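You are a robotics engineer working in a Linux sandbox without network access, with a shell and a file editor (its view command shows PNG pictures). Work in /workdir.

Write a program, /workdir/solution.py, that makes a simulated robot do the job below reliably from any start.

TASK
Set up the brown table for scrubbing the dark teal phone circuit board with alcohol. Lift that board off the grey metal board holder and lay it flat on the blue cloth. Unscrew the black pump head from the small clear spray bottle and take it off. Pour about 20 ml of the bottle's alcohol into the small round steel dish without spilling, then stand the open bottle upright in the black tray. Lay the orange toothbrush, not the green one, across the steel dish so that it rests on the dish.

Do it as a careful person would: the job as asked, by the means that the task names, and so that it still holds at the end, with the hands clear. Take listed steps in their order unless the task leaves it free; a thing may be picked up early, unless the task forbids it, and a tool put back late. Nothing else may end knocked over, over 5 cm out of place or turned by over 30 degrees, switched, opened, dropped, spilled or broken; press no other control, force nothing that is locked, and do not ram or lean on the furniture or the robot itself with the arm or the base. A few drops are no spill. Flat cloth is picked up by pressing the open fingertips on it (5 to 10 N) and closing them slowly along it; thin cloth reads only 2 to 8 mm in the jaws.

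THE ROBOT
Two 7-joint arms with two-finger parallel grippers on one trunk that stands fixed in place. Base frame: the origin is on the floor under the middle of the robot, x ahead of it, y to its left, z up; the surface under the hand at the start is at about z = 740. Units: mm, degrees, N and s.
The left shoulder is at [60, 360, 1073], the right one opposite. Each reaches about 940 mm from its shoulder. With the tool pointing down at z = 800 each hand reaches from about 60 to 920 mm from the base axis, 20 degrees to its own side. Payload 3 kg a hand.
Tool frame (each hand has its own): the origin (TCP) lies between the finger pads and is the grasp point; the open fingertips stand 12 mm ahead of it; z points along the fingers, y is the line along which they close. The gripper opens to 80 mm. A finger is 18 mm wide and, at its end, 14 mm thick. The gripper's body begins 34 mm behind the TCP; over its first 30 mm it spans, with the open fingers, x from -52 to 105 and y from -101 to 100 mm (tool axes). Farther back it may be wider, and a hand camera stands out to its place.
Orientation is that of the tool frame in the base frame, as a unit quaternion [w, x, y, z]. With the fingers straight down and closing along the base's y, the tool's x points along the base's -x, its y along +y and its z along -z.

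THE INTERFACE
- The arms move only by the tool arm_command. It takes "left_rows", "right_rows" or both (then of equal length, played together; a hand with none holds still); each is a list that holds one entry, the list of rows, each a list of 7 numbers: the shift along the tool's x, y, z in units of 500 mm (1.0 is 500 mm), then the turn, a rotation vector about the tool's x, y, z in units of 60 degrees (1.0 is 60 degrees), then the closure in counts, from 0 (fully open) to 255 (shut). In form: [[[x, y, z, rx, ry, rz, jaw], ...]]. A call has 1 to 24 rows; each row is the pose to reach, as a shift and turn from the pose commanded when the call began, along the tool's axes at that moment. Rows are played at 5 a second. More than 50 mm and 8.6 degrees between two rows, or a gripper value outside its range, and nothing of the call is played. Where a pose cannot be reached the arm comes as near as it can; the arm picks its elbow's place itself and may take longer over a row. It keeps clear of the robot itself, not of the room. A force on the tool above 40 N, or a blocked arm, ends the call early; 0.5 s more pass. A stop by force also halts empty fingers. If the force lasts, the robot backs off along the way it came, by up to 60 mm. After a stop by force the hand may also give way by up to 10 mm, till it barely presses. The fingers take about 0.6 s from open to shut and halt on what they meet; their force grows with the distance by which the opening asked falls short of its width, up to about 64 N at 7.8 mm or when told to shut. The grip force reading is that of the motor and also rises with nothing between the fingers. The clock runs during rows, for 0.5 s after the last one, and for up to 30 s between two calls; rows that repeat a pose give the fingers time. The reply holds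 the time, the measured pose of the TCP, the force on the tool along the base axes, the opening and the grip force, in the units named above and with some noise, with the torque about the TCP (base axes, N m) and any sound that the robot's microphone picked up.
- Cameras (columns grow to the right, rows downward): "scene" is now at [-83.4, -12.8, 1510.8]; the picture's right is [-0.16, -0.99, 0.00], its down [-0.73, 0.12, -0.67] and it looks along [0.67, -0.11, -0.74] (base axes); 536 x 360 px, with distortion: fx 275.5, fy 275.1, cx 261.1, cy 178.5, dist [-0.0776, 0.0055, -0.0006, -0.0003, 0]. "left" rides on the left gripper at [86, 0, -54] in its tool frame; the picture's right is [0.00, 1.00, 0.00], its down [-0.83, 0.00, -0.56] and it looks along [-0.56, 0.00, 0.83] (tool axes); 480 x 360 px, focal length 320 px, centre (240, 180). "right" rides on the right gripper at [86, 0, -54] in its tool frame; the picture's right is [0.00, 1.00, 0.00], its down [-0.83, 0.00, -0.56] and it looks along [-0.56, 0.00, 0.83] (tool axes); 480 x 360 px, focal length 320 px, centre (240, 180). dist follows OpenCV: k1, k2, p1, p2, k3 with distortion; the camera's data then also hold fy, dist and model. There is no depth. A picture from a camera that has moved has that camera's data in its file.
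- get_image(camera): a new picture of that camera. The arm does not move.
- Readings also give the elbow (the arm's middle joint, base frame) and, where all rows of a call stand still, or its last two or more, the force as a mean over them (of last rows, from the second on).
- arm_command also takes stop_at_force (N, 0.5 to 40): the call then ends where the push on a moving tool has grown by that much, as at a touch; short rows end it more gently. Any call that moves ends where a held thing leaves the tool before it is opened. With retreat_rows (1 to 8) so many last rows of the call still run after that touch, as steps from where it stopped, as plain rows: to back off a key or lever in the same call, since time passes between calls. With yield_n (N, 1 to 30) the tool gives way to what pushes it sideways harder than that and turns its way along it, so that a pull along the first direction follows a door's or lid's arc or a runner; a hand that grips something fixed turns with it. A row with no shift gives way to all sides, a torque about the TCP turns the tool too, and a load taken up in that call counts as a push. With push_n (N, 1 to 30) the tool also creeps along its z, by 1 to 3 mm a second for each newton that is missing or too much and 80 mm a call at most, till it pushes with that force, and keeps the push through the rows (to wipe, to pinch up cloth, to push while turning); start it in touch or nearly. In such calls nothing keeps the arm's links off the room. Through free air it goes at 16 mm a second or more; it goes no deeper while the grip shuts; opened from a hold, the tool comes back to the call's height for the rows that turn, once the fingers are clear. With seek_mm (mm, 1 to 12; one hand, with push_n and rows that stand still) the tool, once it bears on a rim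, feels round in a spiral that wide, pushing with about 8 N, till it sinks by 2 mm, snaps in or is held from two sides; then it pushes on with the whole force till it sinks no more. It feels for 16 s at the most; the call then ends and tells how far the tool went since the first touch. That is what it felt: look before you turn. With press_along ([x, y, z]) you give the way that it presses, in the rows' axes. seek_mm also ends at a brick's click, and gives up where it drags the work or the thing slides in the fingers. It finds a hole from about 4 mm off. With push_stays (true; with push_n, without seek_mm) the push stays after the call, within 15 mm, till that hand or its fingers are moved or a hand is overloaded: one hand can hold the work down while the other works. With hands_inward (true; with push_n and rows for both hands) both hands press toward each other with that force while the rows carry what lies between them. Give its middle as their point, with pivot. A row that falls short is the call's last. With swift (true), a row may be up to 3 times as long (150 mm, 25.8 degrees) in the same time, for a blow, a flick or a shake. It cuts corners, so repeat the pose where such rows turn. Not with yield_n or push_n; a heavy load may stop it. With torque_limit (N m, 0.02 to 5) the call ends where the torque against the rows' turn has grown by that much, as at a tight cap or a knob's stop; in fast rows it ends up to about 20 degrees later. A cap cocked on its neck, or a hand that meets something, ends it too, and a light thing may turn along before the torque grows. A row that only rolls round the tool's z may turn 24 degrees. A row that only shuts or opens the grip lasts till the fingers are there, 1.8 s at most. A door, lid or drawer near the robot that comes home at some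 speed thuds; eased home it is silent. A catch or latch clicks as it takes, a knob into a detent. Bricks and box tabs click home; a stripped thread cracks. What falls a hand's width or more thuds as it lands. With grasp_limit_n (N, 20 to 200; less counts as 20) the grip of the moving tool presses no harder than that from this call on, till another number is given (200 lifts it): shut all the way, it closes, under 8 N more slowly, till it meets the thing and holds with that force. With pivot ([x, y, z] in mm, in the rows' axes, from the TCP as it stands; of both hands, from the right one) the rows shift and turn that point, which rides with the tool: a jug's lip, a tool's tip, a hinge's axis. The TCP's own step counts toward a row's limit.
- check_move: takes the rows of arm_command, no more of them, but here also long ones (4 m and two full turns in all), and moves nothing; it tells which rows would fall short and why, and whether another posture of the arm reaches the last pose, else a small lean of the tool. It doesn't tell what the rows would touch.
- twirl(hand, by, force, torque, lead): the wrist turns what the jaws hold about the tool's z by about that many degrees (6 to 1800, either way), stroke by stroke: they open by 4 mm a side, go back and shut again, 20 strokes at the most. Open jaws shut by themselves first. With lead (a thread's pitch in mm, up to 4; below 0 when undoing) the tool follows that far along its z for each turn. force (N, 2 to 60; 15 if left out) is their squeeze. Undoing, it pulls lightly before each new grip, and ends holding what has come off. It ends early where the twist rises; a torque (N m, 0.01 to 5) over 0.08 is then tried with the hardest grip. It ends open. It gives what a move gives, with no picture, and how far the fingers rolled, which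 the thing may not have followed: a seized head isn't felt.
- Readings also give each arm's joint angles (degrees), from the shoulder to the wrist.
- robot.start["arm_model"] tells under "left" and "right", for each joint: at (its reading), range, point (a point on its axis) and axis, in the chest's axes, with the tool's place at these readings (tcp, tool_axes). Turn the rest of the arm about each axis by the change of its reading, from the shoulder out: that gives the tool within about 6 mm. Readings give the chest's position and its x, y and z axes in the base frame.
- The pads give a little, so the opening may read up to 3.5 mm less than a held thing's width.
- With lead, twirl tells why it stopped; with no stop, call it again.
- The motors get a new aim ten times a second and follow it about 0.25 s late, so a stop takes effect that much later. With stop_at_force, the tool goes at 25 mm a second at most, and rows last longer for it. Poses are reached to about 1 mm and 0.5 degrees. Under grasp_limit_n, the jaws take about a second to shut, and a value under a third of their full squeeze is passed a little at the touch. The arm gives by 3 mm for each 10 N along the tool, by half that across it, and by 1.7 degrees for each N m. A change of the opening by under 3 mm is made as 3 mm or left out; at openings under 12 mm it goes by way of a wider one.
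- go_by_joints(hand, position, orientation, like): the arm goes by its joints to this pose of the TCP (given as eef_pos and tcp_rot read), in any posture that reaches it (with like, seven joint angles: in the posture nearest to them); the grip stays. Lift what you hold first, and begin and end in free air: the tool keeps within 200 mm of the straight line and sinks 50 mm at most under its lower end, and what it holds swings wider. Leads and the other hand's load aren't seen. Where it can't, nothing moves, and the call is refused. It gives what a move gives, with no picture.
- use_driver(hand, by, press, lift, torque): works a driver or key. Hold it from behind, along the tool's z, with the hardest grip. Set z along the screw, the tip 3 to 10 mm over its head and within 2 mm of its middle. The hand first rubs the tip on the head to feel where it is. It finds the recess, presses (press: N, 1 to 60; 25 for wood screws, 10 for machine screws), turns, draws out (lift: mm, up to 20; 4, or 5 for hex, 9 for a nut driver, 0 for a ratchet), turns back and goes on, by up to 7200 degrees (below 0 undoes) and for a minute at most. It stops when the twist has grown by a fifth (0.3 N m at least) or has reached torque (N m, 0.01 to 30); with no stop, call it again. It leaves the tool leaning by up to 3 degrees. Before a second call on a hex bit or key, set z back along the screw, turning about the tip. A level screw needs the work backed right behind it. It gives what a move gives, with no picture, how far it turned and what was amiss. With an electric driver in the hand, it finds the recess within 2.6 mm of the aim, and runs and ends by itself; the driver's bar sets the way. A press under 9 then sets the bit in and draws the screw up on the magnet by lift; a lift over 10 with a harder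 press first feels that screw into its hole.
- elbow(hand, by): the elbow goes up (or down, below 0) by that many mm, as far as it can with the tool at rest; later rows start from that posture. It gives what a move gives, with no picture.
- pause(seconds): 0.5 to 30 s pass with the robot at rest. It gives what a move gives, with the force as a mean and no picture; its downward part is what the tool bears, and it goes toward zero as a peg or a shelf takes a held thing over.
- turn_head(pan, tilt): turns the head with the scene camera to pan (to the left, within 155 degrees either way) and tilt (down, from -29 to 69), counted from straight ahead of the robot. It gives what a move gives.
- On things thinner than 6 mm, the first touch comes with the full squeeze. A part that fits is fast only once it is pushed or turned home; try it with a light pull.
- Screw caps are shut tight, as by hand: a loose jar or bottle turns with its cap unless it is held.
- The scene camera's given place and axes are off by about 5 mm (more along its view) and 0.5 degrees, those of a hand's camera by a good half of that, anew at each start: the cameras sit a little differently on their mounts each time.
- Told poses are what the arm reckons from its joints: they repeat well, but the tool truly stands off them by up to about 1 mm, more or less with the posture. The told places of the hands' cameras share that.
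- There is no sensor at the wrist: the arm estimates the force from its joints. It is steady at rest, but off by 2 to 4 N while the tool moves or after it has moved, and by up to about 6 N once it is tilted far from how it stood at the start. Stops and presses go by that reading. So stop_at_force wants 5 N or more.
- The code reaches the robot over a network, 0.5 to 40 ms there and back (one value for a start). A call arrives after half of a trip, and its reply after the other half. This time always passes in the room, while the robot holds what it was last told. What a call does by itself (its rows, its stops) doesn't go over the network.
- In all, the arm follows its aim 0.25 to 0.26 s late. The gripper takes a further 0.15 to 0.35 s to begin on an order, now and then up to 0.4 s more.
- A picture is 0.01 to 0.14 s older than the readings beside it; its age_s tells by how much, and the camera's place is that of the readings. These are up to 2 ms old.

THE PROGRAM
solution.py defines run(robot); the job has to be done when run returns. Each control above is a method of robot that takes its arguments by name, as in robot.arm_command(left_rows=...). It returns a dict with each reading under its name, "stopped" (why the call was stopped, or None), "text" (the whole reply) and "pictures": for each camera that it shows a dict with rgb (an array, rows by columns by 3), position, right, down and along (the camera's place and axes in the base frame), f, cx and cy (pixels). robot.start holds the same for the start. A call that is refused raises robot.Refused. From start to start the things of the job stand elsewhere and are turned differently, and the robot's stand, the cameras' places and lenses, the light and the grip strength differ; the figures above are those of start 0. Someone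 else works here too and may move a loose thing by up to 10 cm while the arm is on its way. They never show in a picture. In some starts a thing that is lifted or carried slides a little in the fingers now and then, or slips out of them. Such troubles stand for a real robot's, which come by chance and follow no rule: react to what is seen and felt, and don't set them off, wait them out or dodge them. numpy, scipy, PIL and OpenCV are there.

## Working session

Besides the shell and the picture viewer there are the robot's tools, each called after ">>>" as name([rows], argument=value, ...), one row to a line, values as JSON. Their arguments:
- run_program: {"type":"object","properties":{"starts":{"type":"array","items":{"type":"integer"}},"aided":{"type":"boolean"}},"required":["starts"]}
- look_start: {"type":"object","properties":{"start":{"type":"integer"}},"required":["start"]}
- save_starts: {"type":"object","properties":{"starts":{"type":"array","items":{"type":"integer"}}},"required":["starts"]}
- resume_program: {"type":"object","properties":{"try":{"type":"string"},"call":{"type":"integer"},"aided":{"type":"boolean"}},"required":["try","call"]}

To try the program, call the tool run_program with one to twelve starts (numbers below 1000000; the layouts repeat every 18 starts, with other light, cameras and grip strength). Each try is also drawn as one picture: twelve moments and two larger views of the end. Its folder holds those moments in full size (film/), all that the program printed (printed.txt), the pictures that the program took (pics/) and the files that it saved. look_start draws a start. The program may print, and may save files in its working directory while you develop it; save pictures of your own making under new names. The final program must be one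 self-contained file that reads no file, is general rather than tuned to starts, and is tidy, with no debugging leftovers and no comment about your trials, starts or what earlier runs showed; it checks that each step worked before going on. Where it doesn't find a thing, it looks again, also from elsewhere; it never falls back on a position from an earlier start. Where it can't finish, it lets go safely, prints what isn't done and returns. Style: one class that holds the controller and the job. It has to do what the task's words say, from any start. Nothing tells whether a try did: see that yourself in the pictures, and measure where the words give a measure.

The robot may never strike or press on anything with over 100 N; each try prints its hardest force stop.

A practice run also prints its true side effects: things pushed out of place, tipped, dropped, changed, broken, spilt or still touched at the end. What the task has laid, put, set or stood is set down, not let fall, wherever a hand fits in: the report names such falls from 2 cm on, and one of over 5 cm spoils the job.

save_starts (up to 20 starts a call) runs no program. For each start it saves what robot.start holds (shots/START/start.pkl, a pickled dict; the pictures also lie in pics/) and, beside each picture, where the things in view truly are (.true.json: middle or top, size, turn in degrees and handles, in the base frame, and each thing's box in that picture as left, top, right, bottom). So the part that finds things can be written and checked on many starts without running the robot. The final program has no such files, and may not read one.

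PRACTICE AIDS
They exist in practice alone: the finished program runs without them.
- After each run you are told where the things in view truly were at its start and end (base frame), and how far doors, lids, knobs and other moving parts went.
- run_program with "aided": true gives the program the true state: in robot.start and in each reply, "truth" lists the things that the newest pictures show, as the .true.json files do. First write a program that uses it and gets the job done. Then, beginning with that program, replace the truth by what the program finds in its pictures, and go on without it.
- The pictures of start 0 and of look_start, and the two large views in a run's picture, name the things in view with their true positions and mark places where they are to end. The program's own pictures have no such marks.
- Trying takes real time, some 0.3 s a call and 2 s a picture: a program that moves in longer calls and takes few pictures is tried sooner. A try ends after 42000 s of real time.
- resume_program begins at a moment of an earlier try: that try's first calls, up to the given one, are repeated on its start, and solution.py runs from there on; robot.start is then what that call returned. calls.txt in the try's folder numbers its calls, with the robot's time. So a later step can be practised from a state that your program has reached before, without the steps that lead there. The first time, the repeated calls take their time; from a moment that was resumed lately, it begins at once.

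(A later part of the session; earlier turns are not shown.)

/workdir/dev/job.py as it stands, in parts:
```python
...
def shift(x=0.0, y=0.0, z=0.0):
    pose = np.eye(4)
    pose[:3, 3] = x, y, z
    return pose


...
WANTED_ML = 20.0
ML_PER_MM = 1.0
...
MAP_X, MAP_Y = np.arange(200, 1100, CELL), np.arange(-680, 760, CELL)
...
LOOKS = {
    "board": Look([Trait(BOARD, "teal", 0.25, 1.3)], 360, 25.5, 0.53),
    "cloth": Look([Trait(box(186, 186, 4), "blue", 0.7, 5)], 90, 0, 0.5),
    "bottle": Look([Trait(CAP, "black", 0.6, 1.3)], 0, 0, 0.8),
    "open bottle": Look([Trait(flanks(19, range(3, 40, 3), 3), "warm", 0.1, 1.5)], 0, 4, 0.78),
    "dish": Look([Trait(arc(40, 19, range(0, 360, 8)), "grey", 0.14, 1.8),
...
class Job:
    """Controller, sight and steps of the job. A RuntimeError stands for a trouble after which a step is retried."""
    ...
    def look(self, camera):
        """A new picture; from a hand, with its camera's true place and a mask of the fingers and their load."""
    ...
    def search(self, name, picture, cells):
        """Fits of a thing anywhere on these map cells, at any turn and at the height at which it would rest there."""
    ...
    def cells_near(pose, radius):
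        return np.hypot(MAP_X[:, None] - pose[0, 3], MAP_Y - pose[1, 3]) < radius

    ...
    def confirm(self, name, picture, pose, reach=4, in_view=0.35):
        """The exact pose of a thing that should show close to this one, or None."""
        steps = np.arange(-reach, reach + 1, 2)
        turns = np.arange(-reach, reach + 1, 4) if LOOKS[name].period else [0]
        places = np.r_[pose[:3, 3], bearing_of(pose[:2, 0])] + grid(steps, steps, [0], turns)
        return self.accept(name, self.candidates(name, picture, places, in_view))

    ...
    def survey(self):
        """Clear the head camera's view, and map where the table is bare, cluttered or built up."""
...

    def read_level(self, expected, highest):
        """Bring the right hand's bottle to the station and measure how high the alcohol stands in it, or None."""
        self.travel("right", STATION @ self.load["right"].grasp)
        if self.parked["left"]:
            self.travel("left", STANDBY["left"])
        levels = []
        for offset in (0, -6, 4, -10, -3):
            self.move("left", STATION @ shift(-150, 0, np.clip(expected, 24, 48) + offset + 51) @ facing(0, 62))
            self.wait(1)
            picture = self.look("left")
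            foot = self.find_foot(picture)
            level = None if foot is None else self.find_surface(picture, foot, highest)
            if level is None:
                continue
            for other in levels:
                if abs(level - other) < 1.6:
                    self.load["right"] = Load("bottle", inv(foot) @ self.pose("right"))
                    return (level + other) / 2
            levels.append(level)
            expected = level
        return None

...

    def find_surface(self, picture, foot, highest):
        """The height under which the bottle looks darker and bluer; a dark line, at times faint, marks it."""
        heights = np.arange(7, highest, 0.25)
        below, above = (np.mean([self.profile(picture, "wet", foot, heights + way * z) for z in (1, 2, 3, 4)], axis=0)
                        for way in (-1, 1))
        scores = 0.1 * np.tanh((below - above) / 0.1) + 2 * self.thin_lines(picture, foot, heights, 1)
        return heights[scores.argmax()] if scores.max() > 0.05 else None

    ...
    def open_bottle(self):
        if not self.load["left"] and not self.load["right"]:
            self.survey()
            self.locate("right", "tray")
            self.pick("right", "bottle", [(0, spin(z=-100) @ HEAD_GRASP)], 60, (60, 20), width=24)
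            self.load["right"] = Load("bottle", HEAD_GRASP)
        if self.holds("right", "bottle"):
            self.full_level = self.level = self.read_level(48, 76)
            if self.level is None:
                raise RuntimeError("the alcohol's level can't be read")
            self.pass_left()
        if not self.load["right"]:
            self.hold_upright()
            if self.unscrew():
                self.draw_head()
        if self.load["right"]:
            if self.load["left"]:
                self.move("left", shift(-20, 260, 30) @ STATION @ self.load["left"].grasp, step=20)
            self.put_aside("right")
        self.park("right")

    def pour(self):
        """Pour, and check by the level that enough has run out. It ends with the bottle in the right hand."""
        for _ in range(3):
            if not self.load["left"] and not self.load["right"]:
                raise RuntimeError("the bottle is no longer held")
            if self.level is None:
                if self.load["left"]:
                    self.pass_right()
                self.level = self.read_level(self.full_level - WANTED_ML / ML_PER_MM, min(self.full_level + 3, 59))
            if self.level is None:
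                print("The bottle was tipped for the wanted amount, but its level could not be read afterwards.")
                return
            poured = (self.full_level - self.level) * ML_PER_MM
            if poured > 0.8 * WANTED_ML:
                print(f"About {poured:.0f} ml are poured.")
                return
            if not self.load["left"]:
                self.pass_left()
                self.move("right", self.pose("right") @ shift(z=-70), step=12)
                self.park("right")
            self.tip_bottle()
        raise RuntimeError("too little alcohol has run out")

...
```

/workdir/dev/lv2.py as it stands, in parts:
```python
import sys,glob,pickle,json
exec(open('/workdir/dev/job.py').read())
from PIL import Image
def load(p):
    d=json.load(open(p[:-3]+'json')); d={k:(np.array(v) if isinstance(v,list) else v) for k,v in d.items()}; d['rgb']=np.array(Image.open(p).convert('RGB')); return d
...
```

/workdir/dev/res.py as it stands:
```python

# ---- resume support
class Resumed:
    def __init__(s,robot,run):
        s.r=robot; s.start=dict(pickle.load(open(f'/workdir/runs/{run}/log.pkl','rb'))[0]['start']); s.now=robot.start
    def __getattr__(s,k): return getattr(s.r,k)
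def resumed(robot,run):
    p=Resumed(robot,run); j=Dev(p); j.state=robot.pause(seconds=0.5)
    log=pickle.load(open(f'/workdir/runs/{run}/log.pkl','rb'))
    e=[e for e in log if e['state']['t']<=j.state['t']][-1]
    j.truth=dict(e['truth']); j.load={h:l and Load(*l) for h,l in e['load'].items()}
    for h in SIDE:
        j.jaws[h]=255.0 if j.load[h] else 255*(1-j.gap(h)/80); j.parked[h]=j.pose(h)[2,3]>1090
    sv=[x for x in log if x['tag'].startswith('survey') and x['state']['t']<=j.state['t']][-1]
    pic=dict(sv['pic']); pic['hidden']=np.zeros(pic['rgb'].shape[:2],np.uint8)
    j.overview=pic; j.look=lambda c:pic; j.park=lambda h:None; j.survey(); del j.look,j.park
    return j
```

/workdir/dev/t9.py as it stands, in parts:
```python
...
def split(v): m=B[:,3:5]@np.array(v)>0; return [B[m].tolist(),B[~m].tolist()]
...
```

View /workdir/pics/hm.png

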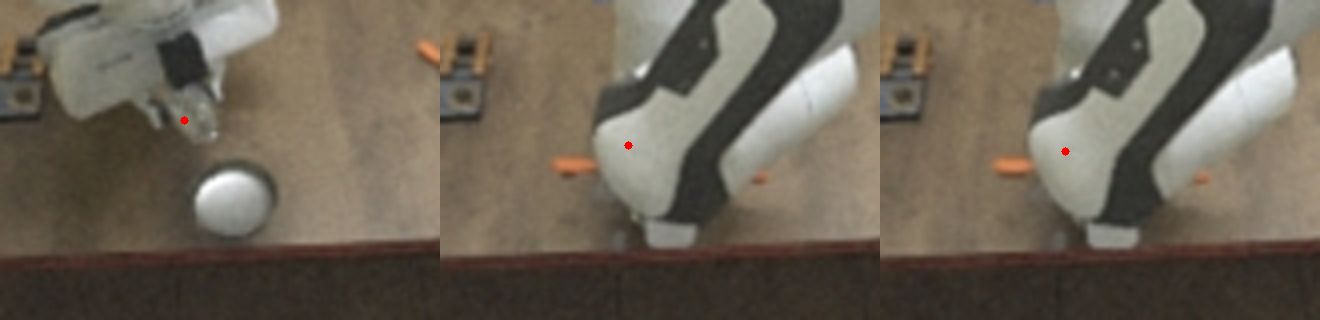

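```bash
cd /workdir; cat > dev/hm2.py <<'E'
exec(open('/workdir/dev/lv2.py').read().split("if __name__")[0])
out={'left':[],'right':[]}
for f in sorted(glob.glob('runs/03[0-7]*/log.pkl')):
    log=pickle.load(open(f,'rb')); J=Job.__new__(Job); J.rest_height={name: np.full((len(MAP_X), len(MAP_Y)), look.height) for name, look in LOOKS.items()}
    def L(e):
        p=dict(e['pic']); p['hidden']=np.zeros(p['rgb'].shape[:2],np.uint8); return p
    for i,e in enumerate(log):
        if not e['tag'].startswith('has_moved'): continue
        sv=[x for x in log[:i] if x['tag'].startswith('survey')]
        if not sv: continue
        J.park=lambda h:None; J.overview=1; J.look=lambda c:L(sv[-1]); J.survey()
        c=e['truth']['steel parts dish']['centre']; pose=shift(c[0],c[1],740); p=L(e); J.accept=lambda n,f:f
        a=J.confirm('dish',p,pose,reach=16); b=J.search('dish',p,J.cells_near(pose,130)&J.bare&~J.cells_near(pose,50))
        b=[x for x in b if norm((x[1]-pose)[:2,3])>30]
        out['left' if e['load']['left'] else 'right'].append((round(float(a[0][0]),2) if a else 0,round(float(b[0][0]),2) if b else 0))
for k,v in out.items(): print(k,sorted(v))
E
python dev/hm2.py; grep -h -B3 -A6 "MOVED dish" runs/03*/trace.txt | grep -E "MOVED|dish #|look" | cut -c1-110 | head -24
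```

```text
left [(0.89, 0.5), (0.94, 0.72), (0.95, 0.69), (0.95, 0.75), (0.95, 0.78), (0.96, 0.5), (0.96, 0.56), (0.96, 0.71), (0.96, 0.75), (0.97, 0.53), (0.97, 0.57), (0.97, 0.61), (0.97, 0.66), (0.97, 0.67), (0.97, 0.68), (0.97, 0.68), (0.97, 0.83), (0.98, 0.53), (0.98, 0.57), (0.98, 0.58), (0.98, 0.59), (0.98, 0.6)]
right [(0.45, 0.75), (0.5, 0.6), (0.54, 0.6), (0.56, 0.74), (0.62, 0.55), (0.62, 0.61), (0.63, 0.62), (0.64, 0.59), (0.65, 0.65), (0.67, 0.6), (0.68, 0.44), (0.69, 0.53), (0.72, 0.6), (0.73, 0.51), (0.73, 0.63), (0.76, 0.5), (0.76, 0.6), (0.77, 0.54), (0.84, 0.6), (0.86, 0.56), (0.88, 0.57), (0.93, 0.53)]
[357] look 40 right approach:brush L[ 389  489 1100] R[ 532 -160  818]
[358] MOVED dish [-1, 1, 4]
[358] look 41 right approach:brush L[ 389  490 1100] R[ 535 -158  769]
[375] MOVED dish [-5, -2, -4]
[375] look 42 scene survey: L[ 390  490 1100] R[ 389 -490 1099]
[378] look 43 right locate:brush L[ 390  490 1100] R[ 471 -173  961]
[378] look 44 right brush_is_laid: L[ 390  490 1100] R[ 471 -173  961]
[115] MOVED dish [-6, 6, 0]
[115] look 18 scene has_moved:dish L[ 389  489 1100] R[484 150 803]
[115]   dish #18 ok 0.84 at [475 144 740] err [-8, -6, 0]
```

```bash
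cd /workdir; python - <<'E'
p='dev/job.py'
s=open(p).read()
def rep(a,b):
    global s
    assert s.count(a)==1,a
    s=s.replace(a,b)
rep('def read_level(self, expected, highest):','def read_level(self, expected, lowest, highest):')
rep('self.find_surface(picture, foot, highest)\n','self.find_surface(picture, foot, np.arange(lowest, highest, 0.25))\n')
rep('def find_surface(self, picture, foot, highest):','def find_surface(self, picture, foot, heights):')
rep('        heights = np.arange(7, highest, 0.25)\n','')
rep('self.read_level(48, 76)','self.read_level(48, WANTED_ML / ML_PER_MM, 76)')
rep('''                self.level = self.read_level(self.full_level - WANTED_ML / ML_PER_MM, min(self.full_level + 3, 59))
''','''                self.level = self.read_level(self.full_level - WANTED_ML / ML_PER_MM, 7, min(self.full_level + 3, 59))
''')
open(p,'w').write(s)
E
awk 'length>120' dev/job.py; cp dev/job.py solution.py; grep -H "slipped" runs/*/printed.txt | sed 's/runs\///;s/\/printed.txt:Trouble://' | awk '{print}' | sort | uniq | cut -c1-90; for d in runs/02[5-9]_* runs/03[0-8]_*; do echo -n "${d#runs/}:$(grep -c -E '^Done' $d/printed.txt) "; done
```

```text
025_start9 the board slipped out of the left hand.
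027_start9 the pump head slipped out of the right hand.
029_start6 the bottle slipped out of the left hand.
030_start21 the pump head slipped out of the right hand.
030_start6 the pump head slipped out of the right hand.
031_start0 the board slipped out of the left hand.
031_start0 the brush slipped out of the right hand.
031_start13 the board slipped out of the left hand.
031_start13 the brush slipped out of the right hand.
031_start3 the board slipped out of the left hand.
031_start3 the brush slipped out of the right hand.
031_start7 the board slipped out of the left hand.
031_start7 the brush slipped out of the right hand.
032_start0 the board slipped out of the left hand.
032_start0 the brush slipped out of the right hand.
032_start13 the board slipped out of the left hand.
032_start13 the brush slipped out of the right hand.
032_start3 the board slipped out of the left hand.
032_start3 the brush slipped out of the right hand.
032_start7 the board slipped out of the left hand.
032_start7 the brush slipped out of the right hand.
034_start16 the pump head slipped out of the right hand.
034_start22 the brush slipped out of the right hand.
034_start22 the pump head slipped out of the right hand.
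034_start3 the board slipped out of the left hand.
034_start3 the brush slipped out of the right hand.
025_start12:1 025_start13:1 025_start14:1 025_start7:1 025_start9:0 026_start9:0 027_start12:1 027_start15:0 027_start16:1 027_start17:0 027_start9:1 028_start0:0 028_start1:1 028_start15:1 028_start17:1 028_start2:1 028_start9:1 029_start0:1 029_start3:1 029_start4:1 029_start5:0 029_start6:0 029_start8:1 030_start10:1 030_start11:1 030_start21:1 030_start30:1 030_start5:1 030_start6:1 031_start0:0 031_start13:0 031_start3:0 031_start7:0 032_start0:0 032_start13:0 032_start3:0 032_start7:0 033_start0:1 033_start12:1 033_start13:1 033_start14:0 033_start3:0 033_start7:1 034_start14:1 034_start16:1 034_start22:1 034_start25:1 034_start3:1 035_start1:0 035_start2:0 035_start4:0 035_start5:0 036_start11:0 036_start16:0 036_start2:0 036_start3:0 036_start4:0 037_start19:1 037_start20:1 037_start23:1 037_start26:1 037_start27:1 037_start33:1 038_start100:1 038_start101:1 038_start102:1 038_start103:1 038_start104:1 038_start105:1 
```

```bash
cd /workdir; for r in 029_start6 029_start5 028_start0 025_start9 027_start9 030_start21 030_start6 034_start16 034_start22; do echo "== $r"; grep -B4 -m1 -E "g[0-3]\.[0-9] |g-0" runs/$r/trace.txt | cut -c1-120 | grep -v "look" | tail -3; grep -v "^\[" runs/$r/printed.txt | head -3 | cut -c1-150; done
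```

```text
== 029_start6
[162]     r draw_head [ 580 -148 1085] e0.2/0.2 j[-58  31  66 120  64  75  50] g24.1 
[164] STOP stopped in row 5 (left hand): the held thing left the tool; the commanded pose is now the measured one
[165]     l open_bottle [540 230 915] e175.1/0.1 j[  -2   37   14  116   84   82 -152] g0.0 
Trouble: the bottle slipped out of the left hand.
Trouble: the alcohol's level can't be read.
Trouble: the alcohol's level can't be read.
== 029_start5
Trouble: the tray is out of reach.
Trouble: the tray is out of reach.
Trouble: the tray is out of reach.
== 028_start0
Trouble: the dish is not where it was seen.
Trouble: the dish is not where it was seen.
Trouble: the dish is not where it was seen.
== 025_start9
[28]     l rise [520 253 940] e32.7/0.2 j[  23    2  -12  143   27   34 -102] g22.7 
[29]     l rise [519 253 940] e0.8/0.2 j[ 23  -1 -13 142  22  38 -97] g5.3 
[31]     l travel [695 102 939] e1.2/0.1 j[ 25  30  -7  97  22  50 -84] g0.0 
Trouble: the left hand fell short: stopped in row 7 (left hand): the held thing left the tool; the commanded pose is now the measured one.
Trouble: the board slipped out of the left hand.
Trouble: the left hand fell short: stopped in row 4 (left hand): the held thing left the tool; the commanded pose is now the measured one.
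== 027_start9
[169]     l open_bottle [540 229 915] e1.3/0.1 j[ -15   31    6  121   70   96 -153] g36.1 
[174] STOP stopped in row 18 (right hand): the held thing left the tool; the commanded pose is now the measured one
[175]     r travel [ 660 -240 1085] e46.0/46.2 j[-49  14  59 109  24  65  29] g0.0 
Trouble: the pump head slipped out of the right hand.
Trouble: the brush was not found.
Done; about 21 ml are in the dish.
== 030_start21
[167]     l open_bottle [540 230 915] e1.1/0.2 j[ -15   31    5  121   70   96 -153] g36.4 
[174]     r travel [ 660 -240 1084] e0.9/0.3 j[-37  17  54 102 -15  68  21] g24.2 
[185]     r travel [ 660 -240  910] e1.7/0.5 j[-30  30  45 112 -28  48  29] g0.0 
Trouble: the pump head slipped out of the right hand.
About 19 ml are poured.
Done.
== 030_start6
[168]     l open_bottle [540 230 915] e0.6/0.1 j[ -15   31    5  121   70   96 -153] g36.3 
[171] STOP stopped in row 14 (right hand): the held thing left the tool; the commanded pose is now the measured one
[172]     r travel [ 620 -340 1084] e105.7/64.0 j[-62  12  65 115  38  71  28] g0.0 
Trouble: the pump head slipped out of the right hand.
About 20 ml are poured.
Done.
== 034_start16
[170]     l open_bottle [540 230 915] e0.7/0.1 j[ -15   31    6  121   70   96 -153] g36.1 
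[173] STOP stopped in row 11 (right hand): the held thing left the tool; the commanded pose is now the measured one
[175]     r travel [ 540 -220 1085] e45.6/56.9 j[-61   0  66 122  52  73  38] g0.0 
Trouble: the pump head slipped out of the right hand.
About 20 ml are poured.
Done.
== 034_start22
[182]     r travel [ 580 -220 1085] e0.8/0.5 j[-60  -8  73 119   9  63   8] g24.1 
[184] STOP stopped in row 7 (right hand): the held thing left the tool; the commanded pose is now the measured one
[185]     r travel [ 580 -220  910] e46.8/0.3 j[-49  16  65 127 -20  47  29] g0.0 
Trouble: the pump head slipped out of the right hand.
About 21 ml are poured.
Trouble: the brush slipped out of the right hand.
```

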